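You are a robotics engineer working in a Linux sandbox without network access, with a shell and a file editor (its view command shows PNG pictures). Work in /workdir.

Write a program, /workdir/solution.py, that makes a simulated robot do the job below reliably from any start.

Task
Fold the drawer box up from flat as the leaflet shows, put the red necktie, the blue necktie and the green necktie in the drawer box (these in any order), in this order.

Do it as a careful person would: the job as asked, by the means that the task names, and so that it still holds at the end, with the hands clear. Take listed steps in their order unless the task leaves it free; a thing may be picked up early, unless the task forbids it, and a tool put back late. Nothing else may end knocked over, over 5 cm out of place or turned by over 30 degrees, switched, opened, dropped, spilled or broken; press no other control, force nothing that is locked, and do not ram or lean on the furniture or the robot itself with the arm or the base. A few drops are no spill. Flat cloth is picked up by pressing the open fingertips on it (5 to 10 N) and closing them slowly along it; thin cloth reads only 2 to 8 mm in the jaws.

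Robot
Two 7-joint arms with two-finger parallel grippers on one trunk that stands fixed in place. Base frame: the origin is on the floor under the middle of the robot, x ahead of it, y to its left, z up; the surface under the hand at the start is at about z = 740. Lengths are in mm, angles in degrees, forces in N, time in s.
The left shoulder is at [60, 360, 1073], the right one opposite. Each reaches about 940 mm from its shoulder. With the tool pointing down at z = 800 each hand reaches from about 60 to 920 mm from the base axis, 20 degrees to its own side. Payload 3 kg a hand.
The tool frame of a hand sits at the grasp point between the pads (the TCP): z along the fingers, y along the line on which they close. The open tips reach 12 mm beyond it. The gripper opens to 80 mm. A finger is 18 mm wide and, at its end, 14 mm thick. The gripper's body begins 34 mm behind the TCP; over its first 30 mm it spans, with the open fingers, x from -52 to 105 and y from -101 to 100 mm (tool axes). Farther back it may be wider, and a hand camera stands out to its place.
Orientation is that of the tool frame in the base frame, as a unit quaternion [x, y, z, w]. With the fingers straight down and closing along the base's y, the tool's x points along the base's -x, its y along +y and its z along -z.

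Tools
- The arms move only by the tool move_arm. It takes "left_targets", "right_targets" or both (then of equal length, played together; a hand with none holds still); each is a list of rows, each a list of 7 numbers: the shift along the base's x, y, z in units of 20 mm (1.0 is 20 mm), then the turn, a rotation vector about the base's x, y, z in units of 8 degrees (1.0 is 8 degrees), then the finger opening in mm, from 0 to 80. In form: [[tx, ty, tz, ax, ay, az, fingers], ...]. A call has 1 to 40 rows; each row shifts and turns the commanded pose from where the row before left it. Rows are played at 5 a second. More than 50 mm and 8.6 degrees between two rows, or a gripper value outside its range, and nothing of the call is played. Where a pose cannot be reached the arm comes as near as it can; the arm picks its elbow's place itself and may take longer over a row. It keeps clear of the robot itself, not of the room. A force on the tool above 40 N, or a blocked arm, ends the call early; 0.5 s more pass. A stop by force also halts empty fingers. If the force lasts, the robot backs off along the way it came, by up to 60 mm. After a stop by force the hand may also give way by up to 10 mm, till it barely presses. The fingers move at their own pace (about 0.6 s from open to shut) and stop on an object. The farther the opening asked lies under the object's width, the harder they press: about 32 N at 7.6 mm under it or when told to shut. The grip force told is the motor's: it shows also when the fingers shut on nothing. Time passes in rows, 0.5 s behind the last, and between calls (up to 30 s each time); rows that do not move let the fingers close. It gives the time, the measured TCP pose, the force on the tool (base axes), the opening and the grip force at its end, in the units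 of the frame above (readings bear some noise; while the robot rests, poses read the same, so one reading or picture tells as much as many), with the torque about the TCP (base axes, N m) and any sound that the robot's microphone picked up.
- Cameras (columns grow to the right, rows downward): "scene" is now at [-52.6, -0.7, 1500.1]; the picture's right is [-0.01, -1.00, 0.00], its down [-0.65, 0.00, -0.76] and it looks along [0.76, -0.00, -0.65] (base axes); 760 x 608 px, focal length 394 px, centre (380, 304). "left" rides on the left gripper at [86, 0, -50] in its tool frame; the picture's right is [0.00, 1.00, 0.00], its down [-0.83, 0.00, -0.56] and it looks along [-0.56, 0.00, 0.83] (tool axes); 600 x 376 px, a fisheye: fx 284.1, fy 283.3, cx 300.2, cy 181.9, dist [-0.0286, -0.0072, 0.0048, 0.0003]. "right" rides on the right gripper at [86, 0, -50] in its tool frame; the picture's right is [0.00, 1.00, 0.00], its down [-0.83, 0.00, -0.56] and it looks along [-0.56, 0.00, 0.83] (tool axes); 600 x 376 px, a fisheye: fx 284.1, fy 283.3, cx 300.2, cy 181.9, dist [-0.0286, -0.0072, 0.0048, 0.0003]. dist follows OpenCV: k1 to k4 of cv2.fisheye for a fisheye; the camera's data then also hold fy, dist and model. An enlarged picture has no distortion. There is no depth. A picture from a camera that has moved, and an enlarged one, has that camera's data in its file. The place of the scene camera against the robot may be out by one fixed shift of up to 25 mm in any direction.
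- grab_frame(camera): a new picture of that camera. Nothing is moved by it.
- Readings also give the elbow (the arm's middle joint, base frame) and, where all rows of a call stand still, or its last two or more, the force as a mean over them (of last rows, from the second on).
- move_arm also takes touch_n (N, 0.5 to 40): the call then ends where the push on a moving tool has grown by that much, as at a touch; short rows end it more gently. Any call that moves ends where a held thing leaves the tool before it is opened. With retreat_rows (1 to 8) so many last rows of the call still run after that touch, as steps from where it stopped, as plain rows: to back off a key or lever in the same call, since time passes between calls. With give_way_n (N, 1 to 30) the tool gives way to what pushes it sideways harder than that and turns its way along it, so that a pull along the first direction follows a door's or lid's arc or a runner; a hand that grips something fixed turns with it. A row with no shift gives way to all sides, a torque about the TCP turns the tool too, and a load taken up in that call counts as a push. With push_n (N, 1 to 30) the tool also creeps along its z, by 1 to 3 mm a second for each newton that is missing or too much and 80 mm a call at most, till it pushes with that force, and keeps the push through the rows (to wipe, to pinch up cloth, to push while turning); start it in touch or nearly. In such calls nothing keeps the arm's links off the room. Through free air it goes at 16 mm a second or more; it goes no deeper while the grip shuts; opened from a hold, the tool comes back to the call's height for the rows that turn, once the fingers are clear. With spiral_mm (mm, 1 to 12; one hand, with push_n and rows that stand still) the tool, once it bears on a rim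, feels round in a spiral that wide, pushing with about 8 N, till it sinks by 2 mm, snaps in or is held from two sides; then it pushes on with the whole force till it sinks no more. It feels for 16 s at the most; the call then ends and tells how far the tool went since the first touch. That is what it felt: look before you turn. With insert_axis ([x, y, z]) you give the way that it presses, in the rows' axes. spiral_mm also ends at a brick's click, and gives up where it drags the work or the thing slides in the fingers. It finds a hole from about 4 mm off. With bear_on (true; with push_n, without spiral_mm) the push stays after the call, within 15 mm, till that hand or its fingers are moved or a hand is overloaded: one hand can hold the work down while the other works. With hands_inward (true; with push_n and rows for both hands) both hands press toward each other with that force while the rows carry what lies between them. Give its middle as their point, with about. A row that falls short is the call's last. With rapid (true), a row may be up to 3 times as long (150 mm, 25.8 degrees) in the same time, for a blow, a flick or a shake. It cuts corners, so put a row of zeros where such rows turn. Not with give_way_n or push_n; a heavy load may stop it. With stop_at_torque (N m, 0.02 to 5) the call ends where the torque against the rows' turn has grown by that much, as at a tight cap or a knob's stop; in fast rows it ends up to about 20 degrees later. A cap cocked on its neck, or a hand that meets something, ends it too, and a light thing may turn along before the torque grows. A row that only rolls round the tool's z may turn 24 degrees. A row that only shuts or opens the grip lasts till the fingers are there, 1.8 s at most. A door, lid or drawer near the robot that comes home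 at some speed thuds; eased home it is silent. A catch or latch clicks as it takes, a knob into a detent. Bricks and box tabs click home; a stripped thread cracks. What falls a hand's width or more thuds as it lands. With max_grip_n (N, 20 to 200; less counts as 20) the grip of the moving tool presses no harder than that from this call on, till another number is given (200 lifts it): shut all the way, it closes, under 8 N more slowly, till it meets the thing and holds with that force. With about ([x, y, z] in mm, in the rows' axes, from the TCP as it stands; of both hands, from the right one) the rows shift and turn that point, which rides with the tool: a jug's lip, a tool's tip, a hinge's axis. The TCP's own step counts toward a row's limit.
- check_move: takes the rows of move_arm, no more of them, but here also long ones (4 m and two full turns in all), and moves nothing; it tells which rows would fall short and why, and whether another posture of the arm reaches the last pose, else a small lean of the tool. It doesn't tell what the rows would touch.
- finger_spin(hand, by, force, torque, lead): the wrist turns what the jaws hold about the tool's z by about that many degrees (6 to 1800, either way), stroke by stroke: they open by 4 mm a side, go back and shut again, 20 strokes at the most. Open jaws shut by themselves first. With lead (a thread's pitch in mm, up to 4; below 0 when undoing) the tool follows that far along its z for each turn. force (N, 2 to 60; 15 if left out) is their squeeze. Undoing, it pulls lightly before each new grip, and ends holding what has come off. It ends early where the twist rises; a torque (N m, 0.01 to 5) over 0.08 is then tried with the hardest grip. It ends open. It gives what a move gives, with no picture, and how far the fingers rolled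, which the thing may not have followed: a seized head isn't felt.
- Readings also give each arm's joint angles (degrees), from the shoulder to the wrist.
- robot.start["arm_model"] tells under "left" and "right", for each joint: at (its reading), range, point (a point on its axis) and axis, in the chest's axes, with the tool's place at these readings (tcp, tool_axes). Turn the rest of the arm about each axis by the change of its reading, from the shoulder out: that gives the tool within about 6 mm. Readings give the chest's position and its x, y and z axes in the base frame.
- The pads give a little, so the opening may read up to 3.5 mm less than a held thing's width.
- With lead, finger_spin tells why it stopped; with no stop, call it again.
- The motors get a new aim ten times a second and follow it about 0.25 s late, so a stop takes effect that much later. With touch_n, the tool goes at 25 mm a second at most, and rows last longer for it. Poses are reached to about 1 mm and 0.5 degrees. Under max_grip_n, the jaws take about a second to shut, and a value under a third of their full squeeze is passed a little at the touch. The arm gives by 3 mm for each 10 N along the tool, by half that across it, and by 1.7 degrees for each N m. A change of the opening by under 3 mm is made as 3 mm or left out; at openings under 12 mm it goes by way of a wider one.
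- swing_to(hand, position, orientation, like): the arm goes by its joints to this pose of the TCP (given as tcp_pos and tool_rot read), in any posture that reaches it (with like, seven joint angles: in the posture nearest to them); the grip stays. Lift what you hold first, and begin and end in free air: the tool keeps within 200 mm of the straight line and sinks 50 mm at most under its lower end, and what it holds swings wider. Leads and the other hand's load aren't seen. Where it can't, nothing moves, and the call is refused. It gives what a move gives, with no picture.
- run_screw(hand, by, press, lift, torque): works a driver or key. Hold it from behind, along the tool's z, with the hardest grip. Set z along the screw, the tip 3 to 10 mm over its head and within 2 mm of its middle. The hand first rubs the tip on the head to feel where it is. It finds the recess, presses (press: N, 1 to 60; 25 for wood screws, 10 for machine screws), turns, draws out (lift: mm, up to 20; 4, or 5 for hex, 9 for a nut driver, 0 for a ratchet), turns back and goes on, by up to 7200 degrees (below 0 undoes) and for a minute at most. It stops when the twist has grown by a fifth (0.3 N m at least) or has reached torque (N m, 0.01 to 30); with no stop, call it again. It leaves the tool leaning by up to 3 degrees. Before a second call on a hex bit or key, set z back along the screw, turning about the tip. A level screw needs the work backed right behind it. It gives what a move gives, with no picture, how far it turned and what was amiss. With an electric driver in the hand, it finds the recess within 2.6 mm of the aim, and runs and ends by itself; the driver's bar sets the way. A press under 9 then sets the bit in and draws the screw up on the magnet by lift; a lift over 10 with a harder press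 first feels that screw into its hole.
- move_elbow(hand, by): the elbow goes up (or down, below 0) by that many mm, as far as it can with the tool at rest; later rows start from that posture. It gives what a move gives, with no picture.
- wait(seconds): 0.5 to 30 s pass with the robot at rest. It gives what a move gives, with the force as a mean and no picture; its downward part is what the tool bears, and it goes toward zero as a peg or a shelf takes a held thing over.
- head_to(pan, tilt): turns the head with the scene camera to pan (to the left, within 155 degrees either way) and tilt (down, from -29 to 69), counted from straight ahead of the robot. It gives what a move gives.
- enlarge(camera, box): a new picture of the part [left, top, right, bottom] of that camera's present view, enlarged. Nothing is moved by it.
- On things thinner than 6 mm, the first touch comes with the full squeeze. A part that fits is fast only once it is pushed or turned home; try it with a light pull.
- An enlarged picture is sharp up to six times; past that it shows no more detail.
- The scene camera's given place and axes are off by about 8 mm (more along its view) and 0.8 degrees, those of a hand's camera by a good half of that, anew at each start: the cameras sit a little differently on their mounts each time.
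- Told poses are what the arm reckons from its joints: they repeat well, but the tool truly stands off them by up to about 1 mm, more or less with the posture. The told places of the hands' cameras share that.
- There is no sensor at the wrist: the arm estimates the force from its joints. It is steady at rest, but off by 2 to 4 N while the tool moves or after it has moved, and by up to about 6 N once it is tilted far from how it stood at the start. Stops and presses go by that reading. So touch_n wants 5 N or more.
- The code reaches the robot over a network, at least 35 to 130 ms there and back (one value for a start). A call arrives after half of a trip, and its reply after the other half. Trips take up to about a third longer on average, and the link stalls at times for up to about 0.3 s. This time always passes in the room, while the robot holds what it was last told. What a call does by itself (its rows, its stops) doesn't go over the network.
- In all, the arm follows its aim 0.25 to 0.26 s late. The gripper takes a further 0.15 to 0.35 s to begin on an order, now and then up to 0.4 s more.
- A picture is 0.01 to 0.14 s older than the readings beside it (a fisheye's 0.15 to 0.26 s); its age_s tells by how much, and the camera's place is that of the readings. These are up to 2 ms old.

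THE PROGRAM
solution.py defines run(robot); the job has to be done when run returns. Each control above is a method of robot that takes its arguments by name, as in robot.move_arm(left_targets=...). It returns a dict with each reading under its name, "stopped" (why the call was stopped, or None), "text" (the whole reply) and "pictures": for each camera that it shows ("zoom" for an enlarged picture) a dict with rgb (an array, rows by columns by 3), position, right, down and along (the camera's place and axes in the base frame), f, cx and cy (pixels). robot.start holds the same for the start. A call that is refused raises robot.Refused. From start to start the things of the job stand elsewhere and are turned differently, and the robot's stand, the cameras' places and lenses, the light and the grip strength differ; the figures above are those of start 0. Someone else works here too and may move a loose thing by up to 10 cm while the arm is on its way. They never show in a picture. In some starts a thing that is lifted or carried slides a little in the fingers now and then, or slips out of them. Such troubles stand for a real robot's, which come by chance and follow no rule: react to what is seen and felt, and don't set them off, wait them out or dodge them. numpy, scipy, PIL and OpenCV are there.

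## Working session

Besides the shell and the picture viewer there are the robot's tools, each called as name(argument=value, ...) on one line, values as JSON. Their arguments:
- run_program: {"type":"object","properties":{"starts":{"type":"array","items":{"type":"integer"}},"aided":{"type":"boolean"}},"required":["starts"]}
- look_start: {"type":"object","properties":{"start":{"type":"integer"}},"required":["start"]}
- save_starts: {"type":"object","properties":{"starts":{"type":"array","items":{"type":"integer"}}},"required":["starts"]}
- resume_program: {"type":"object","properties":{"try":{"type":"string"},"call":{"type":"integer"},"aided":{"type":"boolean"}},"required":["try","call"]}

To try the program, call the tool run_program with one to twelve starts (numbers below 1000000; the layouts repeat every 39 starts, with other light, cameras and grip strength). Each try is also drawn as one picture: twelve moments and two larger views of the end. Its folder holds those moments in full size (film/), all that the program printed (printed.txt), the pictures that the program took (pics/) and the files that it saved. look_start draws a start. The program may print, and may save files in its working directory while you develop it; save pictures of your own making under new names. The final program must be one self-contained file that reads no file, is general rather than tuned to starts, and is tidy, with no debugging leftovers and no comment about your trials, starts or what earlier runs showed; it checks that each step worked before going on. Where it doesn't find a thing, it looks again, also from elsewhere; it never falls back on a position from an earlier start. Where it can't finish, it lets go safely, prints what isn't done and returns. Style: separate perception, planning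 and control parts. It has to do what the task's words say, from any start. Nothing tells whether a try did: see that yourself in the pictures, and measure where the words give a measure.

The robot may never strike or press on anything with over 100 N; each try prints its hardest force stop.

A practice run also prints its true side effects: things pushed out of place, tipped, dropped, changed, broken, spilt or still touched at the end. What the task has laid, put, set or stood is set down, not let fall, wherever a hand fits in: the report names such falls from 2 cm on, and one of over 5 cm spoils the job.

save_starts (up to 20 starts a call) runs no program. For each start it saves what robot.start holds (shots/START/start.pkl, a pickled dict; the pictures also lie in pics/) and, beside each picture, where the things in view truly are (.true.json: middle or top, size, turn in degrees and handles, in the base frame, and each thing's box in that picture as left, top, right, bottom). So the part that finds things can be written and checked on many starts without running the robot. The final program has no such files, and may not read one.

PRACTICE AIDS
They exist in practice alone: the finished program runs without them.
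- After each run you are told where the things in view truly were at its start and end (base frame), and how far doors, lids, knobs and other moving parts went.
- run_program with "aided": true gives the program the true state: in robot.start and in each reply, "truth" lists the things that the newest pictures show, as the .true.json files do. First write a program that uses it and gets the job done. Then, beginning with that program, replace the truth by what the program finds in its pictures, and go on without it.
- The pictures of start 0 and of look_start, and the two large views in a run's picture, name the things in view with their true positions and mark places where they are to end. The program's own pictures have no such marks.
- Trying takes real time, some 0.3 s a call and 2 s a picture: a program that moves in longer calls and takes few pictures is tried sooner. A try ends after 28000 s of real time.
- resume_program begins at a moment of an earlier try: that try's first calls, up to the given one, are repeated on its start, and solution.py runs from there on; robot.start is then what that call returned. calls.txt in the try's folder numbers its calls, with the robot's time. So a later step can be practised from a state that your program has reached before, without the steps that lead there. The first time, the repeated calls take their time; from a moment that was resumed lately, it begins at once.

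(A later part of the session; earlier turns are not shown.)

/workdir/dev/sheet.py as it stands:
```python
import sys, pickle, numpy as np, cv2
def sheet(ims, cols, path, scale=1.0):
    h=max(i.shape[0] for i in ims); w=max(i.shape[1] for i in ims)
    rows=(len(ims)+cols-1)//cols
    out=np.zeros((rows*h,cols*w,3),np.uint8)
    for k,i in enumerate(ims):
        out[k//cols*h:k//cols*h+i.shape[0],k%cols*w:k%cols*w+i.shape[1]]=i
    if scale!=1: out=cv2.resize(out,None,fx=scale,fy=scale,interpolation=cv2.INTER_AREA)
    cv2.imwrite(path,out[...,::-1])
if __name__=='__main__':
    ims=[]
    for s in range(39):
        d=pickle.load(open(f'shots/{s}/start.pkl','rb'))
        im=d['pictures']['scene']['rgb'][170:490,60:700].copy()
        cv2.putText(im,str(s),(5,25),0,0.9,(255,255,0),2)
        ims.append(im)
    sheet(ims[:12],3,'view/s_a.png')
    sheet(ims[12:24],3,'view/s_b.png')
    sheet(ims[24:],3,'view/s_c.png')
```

View /workdir/runs/003_start0/pics/002_zoom.png

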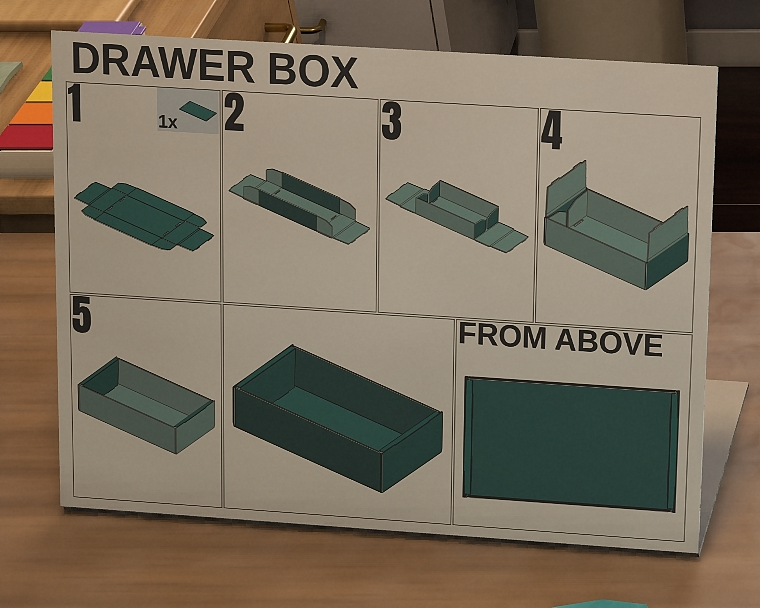

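View /workdir/runs/003_start0/pics/003_zoom.png

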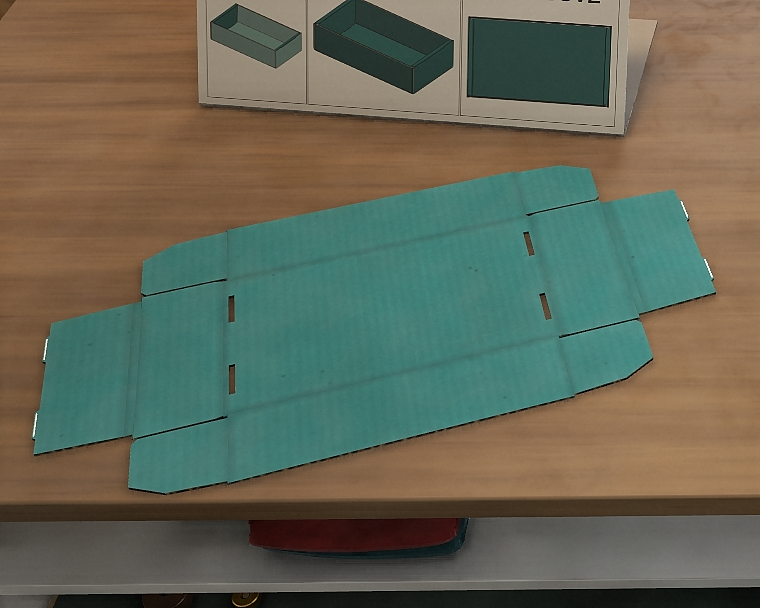

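View /workdir/runs/003_start0/pics/006_zoom.png

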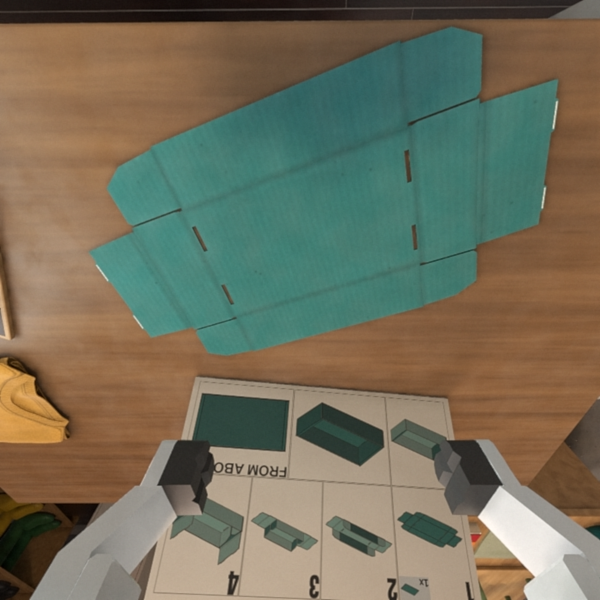

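View /workdir/runs/003_start0/film.png

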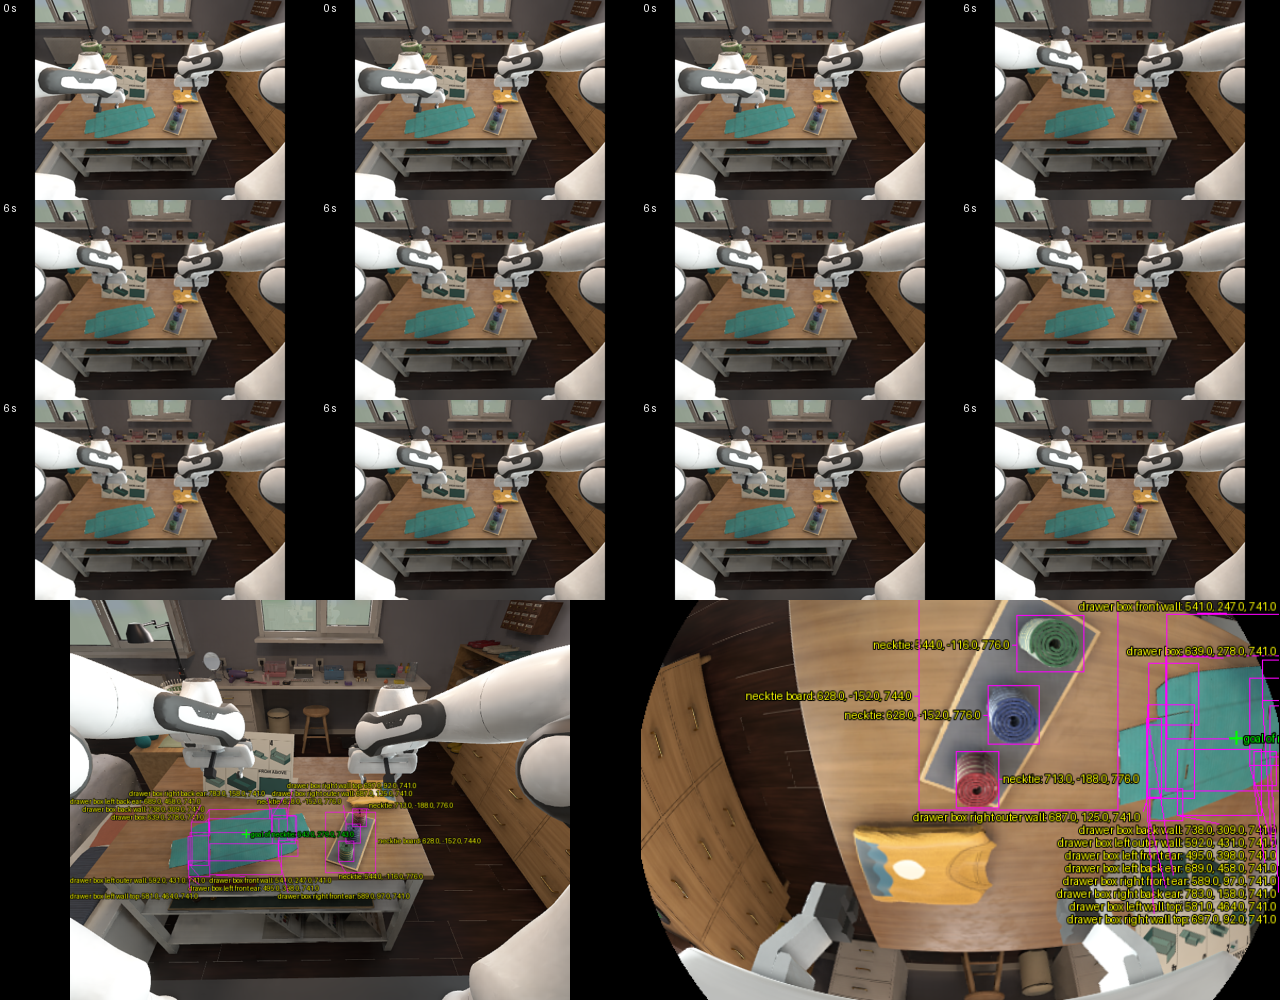

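```bash
cd /workdir; python3 - <<'E'
import json,numpy as np,collections
acc=collections.defaultdict(list)
for s in range(39):
    T={}
    for c in ['scene','left','right']:
        for t in json.load(open(f'/workdir/shots/{s}/pics/000_{c}.true.json'))['things']:
            T[t['name']]=t
    b=T['drawer box']; c=np.array(b['centre']); a=np.radians(b['yaw'])
    R=np.array([[np.cos(a),np.sin(a),0],[-np.sin(a),np.cos(a),0],[0,0,1]])
    for n,t in T.items():
        if 'pivot' in t:
            acc[n].append(np.r_[R@(np.array(t['centre'])-c),R@(np.array(t['pivot'])-c),R@(np.array(t.get('handles',[c])[0])-c)])
np.set_printoptions(precision=1,suppress=True,linewidth=200)
for n,v in sorted(acc.items()): print(n,len(v),np.mean(v,0),np.std(v,0))
E
cat > solution.py <<'E'
import numpy as np
from scipy.spatial.transform import Rotation as Rot
def go(robot,st,**kw):
    plans={}
    n=1
    for h,(p,R,g) in kw.items():
        p0=np.array(st[h+'_tcp_pos']);R0=Rot.from_quat(st[h+'_tool_rot'])
        d=np.array(p)-p0; w=np.degrees((R*R0.inv()).as_rotvec())
        n=max(n,int(np.ceil(np.linalg.norm(d)/30)),int(np.ceil(np.linalg.norm(w)/8)))
        plans[h]=(d,w,g)
    r=robot.move_arm(**{h+'_targets':[list(d/n/20)+list(w/n/8)+[g]]*n+[[0]*6+[g]]*3 for h,(d,w,g) in plans.items()})
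    print(r['stopped'],r['left_tcp_pos'],r['right_tcp_pos'])
    return r
def proj(c,p):
    d=np.array(p)-c['position']
    return c['cx']+c['f']*d@c['right']/(d@c['along']),c['cy']+c['f']*d@c['down']/(d@c['along'])
def run(robot):
    D=Rot.from_quat([0,1,0,0])
    st=robot.start
    st=go(robot,st,right=([450,-400,1100],D,80))
    sc=robot.start['pictures']['scene']
    def zoom(p,w):
        u,v=proj(sc,p); robot.enlarge(camera='scene',box=[int(u-w),int(v-w*.8),int(u+w),int(v+w*.8)])
    P=[300,0,1200]
    # tool z along base +y(-y); look along tool x, then along tool y
    view=np.array(P)-sc['position']; view/=np.linalg.norm(view)
    up=np.cross(view,[0,1,0])
    z=np.array([0,-1,0.])
    for x,g in ((-view,80),(-view,0),(up,0),(up,80),(view,40)):
        R=Rot.from_matrix(np.c_[x,np.cross(z,x),z])
        st=go(robot,st,left=(P,R,g))
        print(st['left_tool_rot'],st['left_finger_gap'])
        zoom(np.array(P)+[0,80,0],160)
        zoom(np.array(P)+[0,15,0],63)
E
```

```text
drawer box back wall 36 [  0.  103.2   0.    0.1  71.4   0.    0.    0.    0. ] [0.5 0.4 0.  0.5 0.4 0.  0.  0.  0. ]
drawer box front wall 38 [  -0.  -103.2    0.     0.1  -71.6    0.     0.     0.     0. ] [0.6 0.4 0.  0.6 0.5 0.  0.  0.  0. ]
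drawer box left back ear 22 [-157.3  101.7    0.  -125.   103.7    0.  -184.5   97.7    0. ] [0.7 0.9 0.  0.6 0.8 0.  0.5 1.  0. ]
drawer box left front ear 36 [-157.3 -101.7    0.  -124.9 -103.7    0.  -184.4  -97.7    0. ] [0.6 0.8 0.  0.6 0.7 0.  0.6 1.  0. ]
drawer box left inner wall 23 [-229.2    0.1    0.  -198.1   -0.1    0.  -252.3   -0.1    0. ] [0.4 1.3 0.  0.4 1.1 0.  0.4 1.4 0. ]
drawer box left outer wall 37 [-160.    -0.     0.  -128.2   -0.1    0.     0.     0.     0. ] [0.4 0.8 0.  0.3 0.9 0.  0.  0.  0. ]
drawer box left wall top 33 [-194.8   -0.2    0.  -191.3   -0.2    0.     0.     0.     0. ] [0.4 1.  0.  0.4 1.  0.  0.  0.  0. ]
drawer box right back ear 17 [157.2 101.9   0.  125.  103.8   0.  184.4  97.7   0. ] [0.6 0.9 0.  0.6 0.7 0.  0.6 1.1 0. ]
drawer box right front ear 35 [ 157.2 -101.9    0.   124.9 -103.9    0.   184.4  -97.9    0. ] [0.7 0.8 0.  0.7 0.7 0.  0.7 0.9 0. ]
drawer box right inner wall 23 [229.3   0.1   0.  198.1   0.1   0.  252.4   0.3   0. ] [0.3 1.2 0.  0.3 1.1 0.  0.4 1.4 0. ]
drawer box right outer wall 38 [160.   -0.2   0.  128.3  -0.    0.    0.    0.    0. ] [0.4 0.9 0.  0.4 0.8 0.  0.  0.  0. ]
drawer box right wall top 27 [194.8  -0.    0.  191.4  -0.    0.    0.    0.    0. ] [0.4 1.  0.  0.3 1.  0.  0.  0.  0. ]
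```

run_program(starts=[0])

```text
start 0: the program ran to its end; ended at 18 s after 16 calls; force stops 0; side effects: none; picture: runs/004_start0/film.png
truly, at the start (base frame, mm): drawer box middle [639.0, 278.0, 741.0], turned -73.0 degrees; necktie middle [713.0, -188.0, 776.0], turned 157.0 degrees; drawer box inside top [643.0, 279.0, 743.0], turned -73.0 degrees; necktie middle [628.0, -152.0, 776.0], turned -133.0 degrees; necktie middle [544.0, -116.0, 776.0], turned -63.0 degrees; necktie board middle [628.0, -152.0, 744.0], turned 67.0 degrees; drawer box front wall middle [541.0, 247.0, 741.0], turned to 0.0 degrees (shut 90.0, open 0.0); drawer box left front ear middle [495.0, 398.0, 741.0], turned to 0.0 degrees (shut 90.0, open 0.0); drawer box right front ear middle [589.0, 97.0, 741.0], turned to 0.0 degrees (shut 90.0, open 0.0); drawer box left outer wall middle [592.0, 431.0, 741.0], turned to 0.0 degrees (shut 90.0, open 0.0); drawer box left wall top middle [581.0, 464.0, 741.0], turned to 0.0 degrees (shut 90.0, open 0.0); drawer box left inner wall middle [571.0, 497.0, 741.0], turned to 0.0 degrees (shut 90.0, open 0.0); drawer box right outer wall middle [687.0, 125.0, 741.0], turned to 0.0 degrees (shut 90.0, open 0.0); drawer box right inner wall middle [708.0, 59.0, 741.0], turned to 0.0 degrees (shut 90.0, open 0.0); small yellow t-shirt middle [906.0, -273.0, 751.0], its own corners (two of the hem, then the upper outer ends) [[878.0, -165.0, 754.0], [954.0, -165.0, 748.0], [973.0, -243.0, 749.0], [841.0, -245.0, 751.0]], the middle of its top edge [901.0, -163.0, 750.0], 27% lying open; drawer box back wall middle [738.0, 309.0, 741.0], turned to 0.0 degrees (shut 90.0, open 0.0)
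truly, at the end (base frame, mm): drawer box middle [639.0, 278.0, 741.0], turned -73.0 degrees; necktie middle [713.0, -188.0, 776.0], turned 157.0 degrees; drawer box inside top [643.0, 279.0, 743.0], turned -73.0 degrees; necktie middle [628.0, -152.0, 776.0], turned -133.0 degrees; necktie middle [544.0, -116.0, 776.0], turned -63.0 degrees
truly, parts that move: drawer box front wall turns from 90 (shut) to 0 (open) degrees: 0 at the start, 0 to 0 on the way, 0 at the end; drawer box left front ear turns from 90 (shut) to 0 (open) degrees: 0 at the start, 0 to 0 on the way, 0 at the end; drawer box right front ear turns from 90 (shut) to 0 (open) degrees: 0 at the start, 0 to 0 on the way, 0 at the end; drawer box left outer wall turns from 90 (shut) to 0 (open) degrees: 0 at the start, 0 to 0 on the way, 0 at the end; drawer box left wall top turns from 90 (shut) to 0 (open) degrees: 0 at the start, 0 to 0 on the way, 0 at the end; drawer box left inner wall turns from 90 (shut) to 0 (open) degrees: 0 at the start, 0 to 0 on the way, 0 at the end; drawer box right outer wall turns from 90 (shut) to 0 (open) degrees: 0 at the start, 0 to 0 on the way, 0 at the end; drawer box right inner wall turns from 90 (shut) to 0 (open) degrees: 0 at the start, 0 to 0 on the way, 0 at the end
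None [458.8, 258.4, 1042.9] [450.2, -399.8, 1100.3]
None [300.3, 0.2, 1200.4] [450.2, -399.8, 1100.3]
[0.245, -0.663, 0.664, 0.243] 80.0
None [299.3, -0.0, 1199.6] [450.3, -399.7, 1100.3]
[-0.243, 0.664, -0.663, -0.245] 0.0
None [300.8, -0.4, 1199.7] [450.3, -399.7, 1100.3]
[0.642, -0.296, 0.297, 0.642] 0.0
None [299.8, -0.2, 1199.9] [450.3, -399.8, 1100.3]
[0.642, -0.296, 0.298, 0.642] 79.6
None [300.4, -0.2, 1199.8] [450.3, -399.7, 1100.3]
[0.662, 0.244, -0.244, 0.666] 39.7
```

```bash
cd /workdir; cat > dev/mont.py <<'E'
import sys,glob,cv2
sys.path.insert(0,'/workdir/dev')
from sheet import sheet
out,cols,scale=sys.argv[1],int(sys.argv[2]),float(sys.argv[3])
ims=[]
for f in sys.argv[4:]:
    im=cv2.imread(f)[...,::-1].copy()
    cv2.putText(im,f.split('/')[-1][:-4],(5,25),0,0.8,(255,255,0),2)
    ims.append(im)
sheet(ims,cols,out,scale)
E
ls runs/004_start0/pics; python3 dev/mont.py view/a.png 2 1 $(ls runs/004_start0/pics/*zoom.png | head -4);  python3 dev/mont.py view/b.png 2 1 $(ls runs/004_start0/pics/*zoom.png | tail -6)
```

```text
000_left.json
000_left.png
000_right.json
000_right.png
000_scene.json
000_scene.png
004_zoom.json
004_zoom.png
005_zoom.json
005_zoom.png
007_zoom.json
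007_zoom.png
008_zoom.json
008_zoom.png
011_zoom.json
011_zoom.png
012_zoom.json
012_zoom.png
014_zoom.json
014_zoom.png
015_zoom.json
015_zoom.png
018_zoom.json
018_zoom.png
019_zoom.json
019_zoom.png
```

View /workdir/view/a.png

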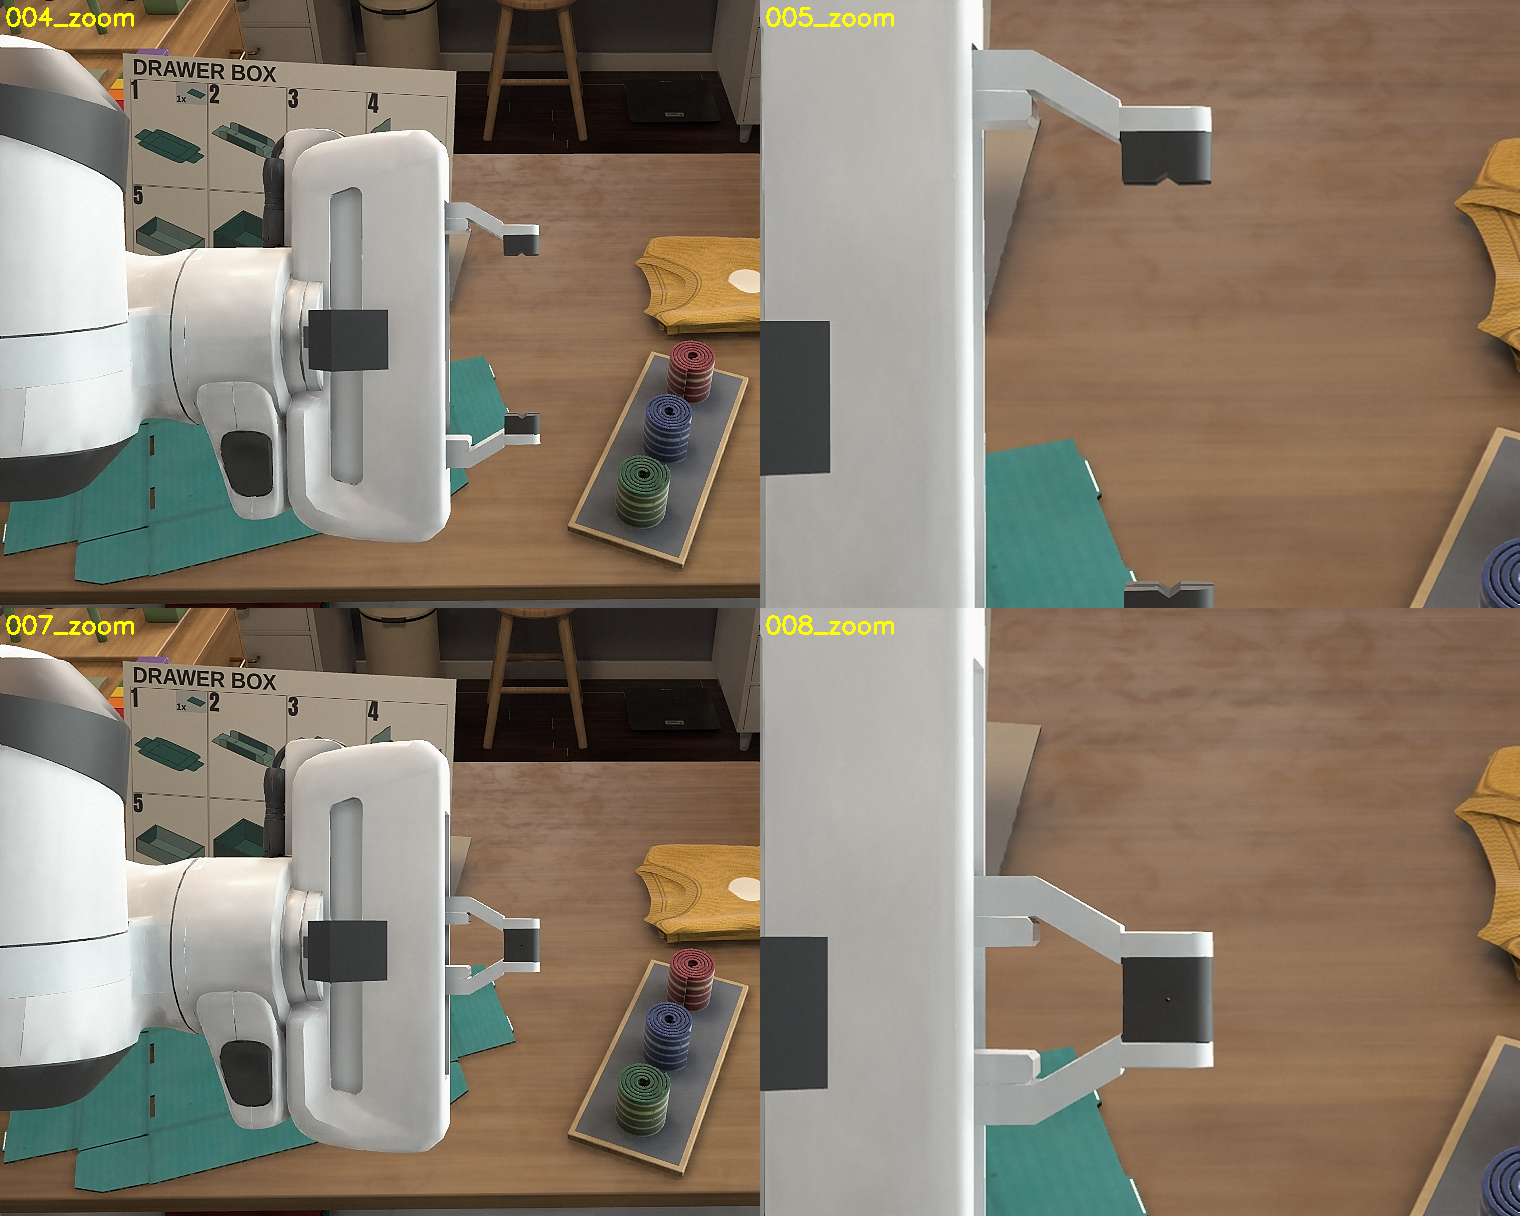

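View /workdir/view/b.png

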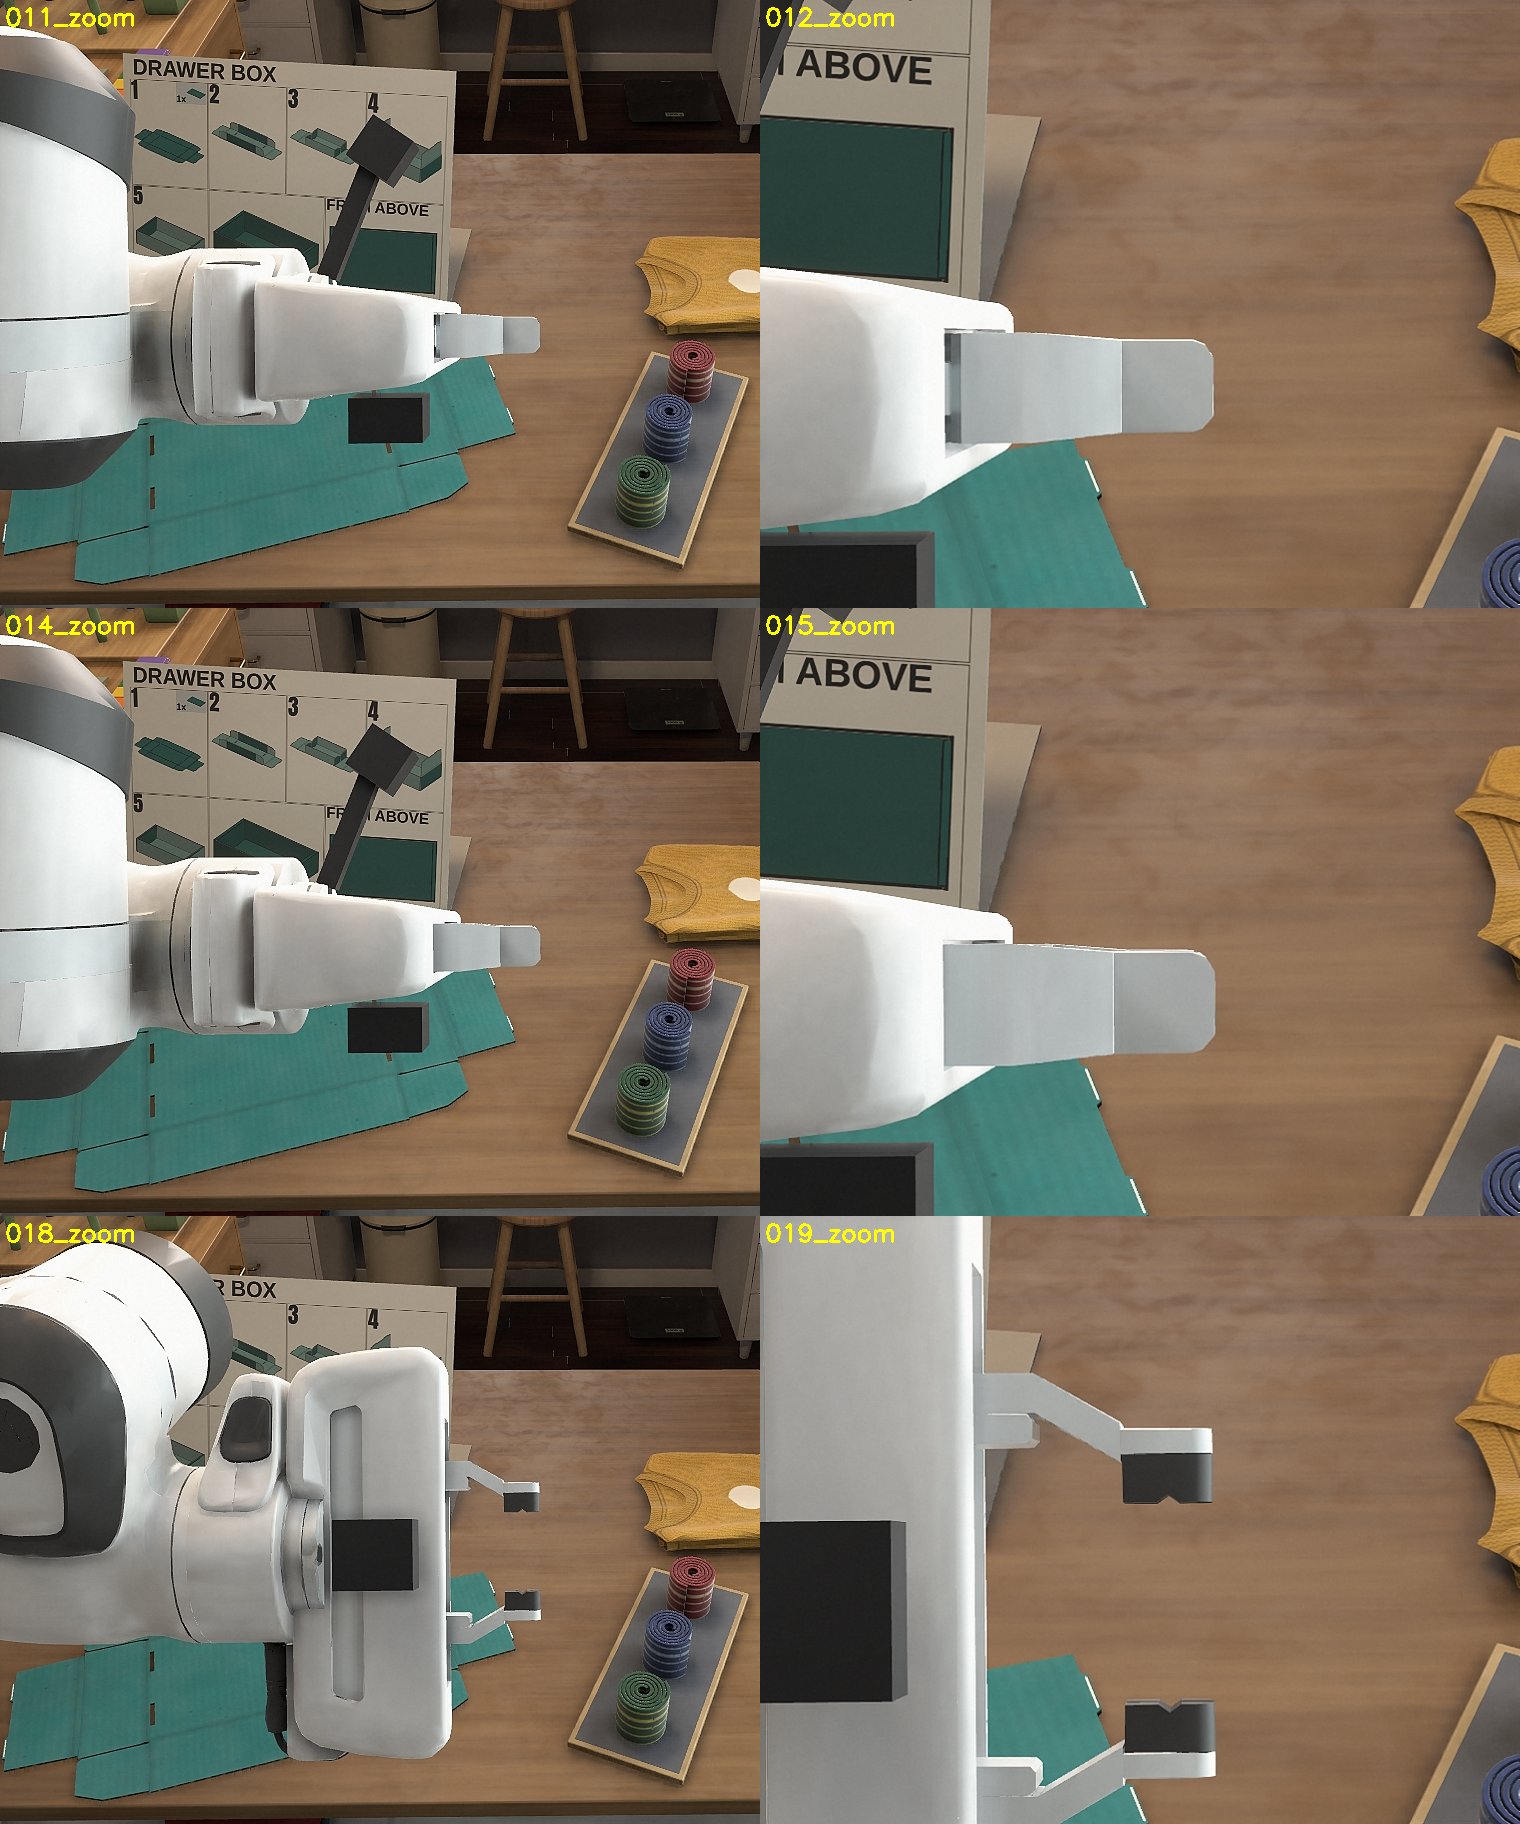

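```bash
cd /workdir; cat > dev/lib.py <<'E'
import numpy as np, cv2
from scipy.spatial.transform import Rotation as Rot
np.set_printoptions(precision=1,suppress=True,linewidth=200)
Z=np.array([0,0,1.])
def unit(v): v=np.array(v,float); return v/np.linalg.norm(v)
def down(ydir):
    y=unit(ydir); z=-Z
    return Rot.from_matrix(np.c_[np.cross(y,z),y,z])
def lean(R,toward,deg):
    "top of the hand leans toward the horizontal direction"
    return Rot.from_rotvec(unit(np.cross(Z,toward))*np.radians(deg))*R
class Bot:
    def __init__(s,robot):
        s.r=robot; s.st=robot.start; s.g={h:s.st[h+'_finger_gap'] for h in('left','right')}
        s.cmd={}; s.sync('left'); s.sync('right'); s.T={}; s.upd(s.st); s.n=0
    def upd(s,r):
        for t in r.get('truth',[]) or []:
            s.T[t['name']]=t
    def sync(s,h): s.cmd[h]=(np.array(s.st[h+'_tcp_pos'],float),Rot.from_quat(s.st[h+'_tool_rot']))
    def pos(s,h): return np.array(s.st[h+'_tcp_pos'],float)
    def rot(s,h): return Rot.from_quat(s.st[h+'_tool_rot'])
    def F(s,h): return np.array(s.st[h+'_ft_force'],float)
    def play(s,paths,tag='',**kw):
        "paths: hand -> list of (p,R,g), one per row"
        n=max(len(p) for p in paths.values())
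        rows={}
        for h,P in paths.items():
            P=P+[P[-1]]*(n-len(P)); p0,R0=s.cmd[h]; rows[h]=[]
            for p,R,g in P:
                rows[h].append([float(x) for x in np.r_[(p-p0)/20,np.degrees((R*R0.inv()).as_rotvec())/8,g]]); p0,R0=p,R
            s.cmd[h]=(p0,R0); s.g[h]=g
        for i in range(0,n,40):
            s.st=s.r.move_arm(**{h+'_targets':v[i:i+40] for h,v in rows.items()},**kw); s.upd(s.st)
            if s.st['stopped']: break
        msg=' '.join(f"{h[0]}:{s.pos(h)} e{s.pos(h)-s.cmd[h][0]} F{s.F(h)} g{s.st[h+'_finger_gap']}" for h in ('left','right'))
        print(f"[{s.st['time_s']:.1f}] {tag} {msg}", s.st['stopped'] or '', *[f'{k}={s.st[k]}' for k in s.st if 'sound' in k or 'short' in k or 'hear' in k])
        if s.st['stopped'] or 'push_n' in kw or 'touch_n' in kw:
            for h in paths: s.sync(h)
        return s.st
    def line(s,h,way,step=30,dstep=8,start=None):
        p0,R0=start or s.cmd[h]; out=[]
        for w in way:
            p,R,g=w[:3]; st=w[3] if len(w)>3 else step
            p=np.array(p,float); rv=(R*R0.inv()).as_rotvec()
            n=int(max(1,np.ceil(np.linalg.norm(p-p0)/st),np.ceil(np.degrees(np.linalg.norm(rv))/dstep)))
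            out+=[(p0+(p-p0)*k/n,Rot.from_rotvec(rv*k/n)*R0,g) for k in range(1,n+1)]
            p0,R0=p,R
        return out
    def go(s,tag='',step=30,left=None,right=None,**kw):
        return s.play({h:s.line(h,w,step) for h,w in(('left',left),('right',right)) if w},tag,**kw)
    def rel(s,h,d,tag='',step=30,g=None,**kw):
        p,R=s.cmd[h]
        return s.go(tag,step,**{h:[(p+np.array(d),R,s.g[h] if g is None else g)]},**kw)
    def look(s,cam='scene'):
        r=s.r.grab_frame(camera=cam); s.upd(r); return r['pictures'][cam]
    def zoom(s,p,w=90):
        sc=s.r.start['pictures'].get('scene') if 'scene' in s.r.start['pictures'] else None
        if sc is None:
            if not hasattr(s,'sc'): s.sc=s.look()
            sc=s.sc
        d=np.array(p)-sc['position']; u=sc['cx']+sc['f']*d@sc['right']/(d@sc['along']); v=sc['cy']+sc['f']*d@sc['down']/(d@sc['along'])
        r=s.r.enlarge(camera='scene',box=[int(u-w),int(v-w*.8),int(u+w),int(v+w*.8)]); s.upd(r)
    def ang(s):
        b=s.T.get('drawer box',{})
        fresh={t['name'] for t in s.st.get('truth',[])}
        print('     box',b.get('centre'),b.get('yaw'),b.get('tilt'),' '.join(''.join(w[0] for w in n.split()[2:])+'='+str(t['now'])+('' if n in fresh else '?') for n,t in sorted(s.T.items()) if 'now' in t))
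    def frame(s):
        b=s.T['drawer box']; a=np.radians(b['yaw'])
        u=np.array([np.cos(a),np.sin(a),0])
        if u[1]>0: u=-u
        return np.array([*b['centre'][:2],740.]),u,np.cross(Z,u)
E
cat > dev/e1.py <<'E'
def run(robot):
    B=Bot(robot); c,u,v=B.frame(); print(c,u,v); print(list(robot.start['truth'][0].keys()))
    RR=lean(down(v),u,25)   # camera of right hand
    print(down(v).as_matrix())
    RR=lean(down(-v),u,25)
    RL=lean(down(v),-v,3.5)
    ph=c+u*80+Z*3
    # left: pad (outer finger, tool -y) lower edge at point q
    def tcp(q,R): return q-R.apply([0,-40,12])
    e=c-u*60-v*135
    B.go('above',left=[(tcp(e-v*10+Z*100,RL),RL,80)],right=[(ph+Z*100-RR.apply([0,0,12]),RR,0)])
    print(B.st.keys(), B.st['pictures'].keys())
    B.go('near',left=[(tcp(e-v*10+Z*12,RL),RL,80)],right=[(ph+Z*15-RR.apply([0,0,12]),RR,0)])
    B.rel('right',[0,0,-20],'touch',step=1,touch_n=6); print(B.st['text'])
    B.rel('right',[0,0,0],'zero')
    B.rel('right',[0,0,-2],'press')
    B.rel('right',[0,0,0],'zero')
    B.rel('left',[0,0,-20],'touch',step=1,touch_n=6)
    B.rel('left',[0,0,0],'zero')
    for i in range(4): B.rel('left',[0,0,0.5],'up')
    for i in range(14):
        B.rel('left',v*1,'in')
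    B.ang()
    B.zoom(e,70)
E
cat dev/lib.py dev/e1.py > solution.py
```

```text
(no output)
```

run_program(starts=[37], aided=true)

```text
start 37: the program ran to its end; ended at 28 s after 27 calls; force stops 0; side effects: tie box is still touched; picture: runs/005_start37/film.png
truly, at the start (base frame, mm): drawer box middle [597.0, 146.0, 741.0], turned -87.0 degrees; necktie middle [628.0, -219.0, 776.0], turned -173.0 degrees; drawer box inside top [601.0, 146.0, 743.0], turned -87.0 degrees; necktie middle [537.0, -230.0, 776.0], turned -103.0 degrees; necktie middle [446.0, -240.0, 776.0], turned -33.0 degrees; necktie board middle [537.0, -230.0, 744.0], turned 97.0 degrees; drawer box leaflet middle [876.0, 241.0, 873.0], turned -77.0 degrees; drawer box left back ear middle [691.0, 308.0, 741.0], turned to 0.0 degrees (shut 90.0, open 0.0); drawer box back wall middle [700.0, 151.0, 741.0], turned to 0.0 degrees (shut 90.0, open 0.0); drawer box left outer wall middle [589.0, 306.0, 741.0], turned to 0.0 degrees (shut 90.0, open 0.0); drawer box left wall top middle [587.0, 340.0, 741.0], turned to 0.0 degrees (shut 90.0, open 0.0); drawer box right inner wall middle [608.0, -83.0, 741.0], turned to 0.0 degrees (shut 90.0, open 0.0); drawer box right front ear middle [503.0, -16.0, 741.0], turned to 0.0 degrees (shut 90.0, open 0.0); drawer box left inner wall middle [586.0, 375.0, 741.0], turned to 0.0 degrees (shut 90.0, open 0.0); drawer box right wall top middle [606.0, -49.0, 741.0], turned to 0.0 degrees (shut 90.0, open 0.0); drawer box left front ear middle [487.0, 298.0, 741.0], turned to 0.0 degrees (shut 90.0, open 0.0)
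truly, at the end (base frame, mm): drawer box middle [600.0, 146.0, 741.0], turned -88.0 degrees; necktie middle [628.0, -219.0, 776.0], turned -173.0 degrees; drawer box inside top [604.0, 146.0, 743.0], turned -88.0 degrees; necktie middle [537.0, -230.0, 776.0], turned -103.0 degrees; necktie middle [446.0, -240.0, 776.0], turned -33.0 degrees; drawer box front wall middle [497.0, 142.0, 741.0], turned to -0.0 degrees (shut 90.0, open 0.0); drawer box right outer wall middle [606.0, -14.0, 742.0], turned to 0.0 degrees (shut 90.0, open 0.0); drawer box left front ear middle [492.0, 299.0, 742.0], turned to 0.0 degrees (shut 90.0, open 0.0); drawer box right wall top middle [607.0, -48.0, 742.0], turned to -0.0 degrees (shut 90.0, open 0.0); drawer box right front ear middle [504.0, -15.0, 742.0], turned to 0.0 degrees (shut 90.0, open 0.0); drawer box right back ear middle [708.0, -7.0, 742.0], turned to 0.0 degrees (shut 90.0, open 0.0); drawer box back wall middle [703.0, 150.0, 742.0], turned to 0.0 degrees (shut 90.0, open 0.0); drawer box left outer wall middle [593.0, 306.0, 742.0], turned to 0.0 degrees (shut 90.0, open 0.0); drawer box right inner wall middle [609.0, -83.0, 742.0], turned to -0.0 degrees (shut 90.0, open 0.0); small folded red t-shirt middle [520.0, 258.0, 611.0], turned -89.0 degrees; drawer box left wall top middle [592.0, 341.0, 742.0], turned to -0.0 degrees (shut 90.0, open 0.0)
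truly, parts that move: drawer box left back ear turns from 90 (shut) to 0 (open) degrees: 0 at the start, 0 to 0 on the way, 0 at the end; drawer box back wall turns from 90 (shut) to 0 (open) degrees: 0 at the start, 0 to 0 on the way, 0 at the end; drawer box left outer wall turns from 90 (shut) to 0 (open) degrees: 0 at the start, 0 to 0 on the way, 0 at the end; drawer box left wall top turns from 90 (shut) to 0 (open) degrees: 0 at the start, 0 to 0 on the way, -0 at the end; drawer box right inner wall turns from 90 (shut) to 0 (open) degrees: 0 at the start, 0 to 0 on the way, -0 at the end; drawer box right front ear turns from 90 (shut) to 0 (open) degrees: 0 at the start, 0 to 0 on the way, 0 at the end; drawer box left inner wall turns from 90 (shut) to 0 (open) degrees: 0 at the start, 0 to 0 on the way, 0 at the end; drawer box right wall top turns from 90 (shut) to 0 (open) degrees: 0 at the start, 0 to 0 on the way, -0 at the end
] F[-2.8  0.2 -0.7] g79.9 r:[601.9  61.5 757.9] e[0.1 0.1 2. ] F[-0.6 -2.1 -1.5] g0.0 
[15.9] up l:[488.4 201.  756.4] e[-0.1  0.3  0. ] F[-2.5 -0.3 -1.4] g79.9 r:[601.9  61.5 757.9] e[0.1 0.1 2. ] F[-0.9 -1.7 -1. ] g0.0 
[16.6] up l:[488.5 201.  756.4] e[ 0.   0.3 -0.5] F[-2.5 -0.4 -1.3] g79.9 r:[601.9  61.5 757.9] e[0.1 0.1 2. ] F[-0.2 -1.7 -1.7] g0.0 
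[17.4] up l:[488.4 200.6 757.3] e[-0.1 -0.1 -0.1] F[-1.4 -0.3 -1.8] g79.9 r:[601.9  61.6 757.9] e[0.1 0.2 2. ] F[-0.5 -1.8 -1.7] g0.0 
[18.1] in l:[489.6 200.6 757.6] e[ 0.1 -0.2  0.2] F[-0.6 -0.5 -2.4] g79.9 r:[601.9  61.5 757.9] e[0.1 0.1 2. ] F[-0.3 -1.7 -1.6] g0.0 
[18.9] in l:[490.6 201.7 757.7] e[0.1 0.9 0.3] F[ 1.1  0.1 -1.9] g79.9 r:[601.9  61.5 757.9] e[0.1 0.1 2. ] F[-0.4 -1.6 -1.5] g0.0 
[19.6] in l:[491.4 201.4 757.4] e[-0.1  0.5  0. ] F[-1.3 -0.3 -3.2] g79.9 r:[601.9  61.6 757.9] e[0.1 0.2 2. ] F[-0.7 -2.  -1.1] g0.0 
[20.4] in l:[492.5 201.3 757.4] e[0.  0.4 0. ] F[-0.8 -0.3 -2.3] g79.9 r:[601.9  61.5 757.9] e[0.1 0.1 2. ] F[-0.4 -1.7 -1.5] g0.0 
[21.1] in l:[493.8 201.2 757.6] e[0.3 0.2 0.2] F[-1.7 -0.6 -1. ] g79.9 r:[601.9  61.5 757.9] e[0.1 0.1 2. ] F[-0.5 -1.7 -1.6] g0.0 
[21.9] in l:[494.6 201.2 757.6] e[0.1 0.2 0.2] F[-1.6 -1.4 -1.1] g79.9 r:[601.9  61.5 757.9] e[0.1 0.1 2. ] F[-0.6 -1.8 -1.4] g0.0 
[22.6] in l:[495.6 202.1 757.5] e[0.1 1.  0.1] F[-1.5 -1.2 -0.7] g79.9 r:[601.9  61.5 757.9] e[0.1 0.1 2. ] F[-0.6 -1.9 -1.7] g0.0 
[23.4] in l:[496.8 202.1 757.5] e[0.3 1.  0.1] F[-2.6  0.1 -1.8] g79.9 r:[601.9  61.5 757.9] e[0.1 0.1 2. ] F[-0.4 -1.7 -1.8] g0.0 
[24.1] in l:[497.8 201.9 757.4] e[0.3 0.7 0. ] F[-2.   0.  -1.2] g79.9 r:[601.9  61.6 757.9] e[0.1 0.2 2. ] F[-0.9 -1.9 -1.3] g0.0 
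[24.9] in l:[498.5 201.5 757.2] e[ 0.   0.3 -0.2] F[-1.   1.6 -1.1] g79.9 r:[601.9  61.5 757.9] e[0.1 0.1 2. ] F[-0.4 -1.8 -1.8] g0.0 
[25.6] in l:[499.6 201.8 757.2] e[ 0.1  0.5 -0.2] F[-0.6 -0.5 -2.5] g79.9 r:[601.9  61.6 757.9] e[0.1 0.2 2. ] F[-0.8 -1.8 -1.4] g0.0 
[26.4] in l:[500.2 202.6 757.1] e[-0.3  1.3 -0.3] F[-0.1  1.1 -2.3] g79.9 r:[601.9  61.5 757.9] e[0.1 0.1 2. ] F[-0.6 -1.7 -1.8] g0.0 
[27.1] in l:[501.1 202.  757.2] e[-0.4  0.6 -0.2] F[-1.1  1.6 -1.7] g79.9 r:[601.9  61.5 757.9] e[0.1 0.1 2. ] F[-0.5 -1.5 -1.7] g0.0 
[27.9] in l:[502.2 202.  757.3] e[-0.3  0.6 -0.1] F[-1.7  0.2 -1.4] g79.9 r:[601.9  61.6 757.9] e[0.1 0.2 2. ] F[-0.7 -1.7 -1.2] g0.0 
     box [600.0, 146.0, 741.0] -88.0 0 bw=0.0 fw=-0.0 lbe=0.0? lfe=0.0 liw=0.0? low=0.0 lwt=-0.0 rbe=0.0 rfe=0.0 riw=-0.0 row=0.0 rwt=-0.0
```

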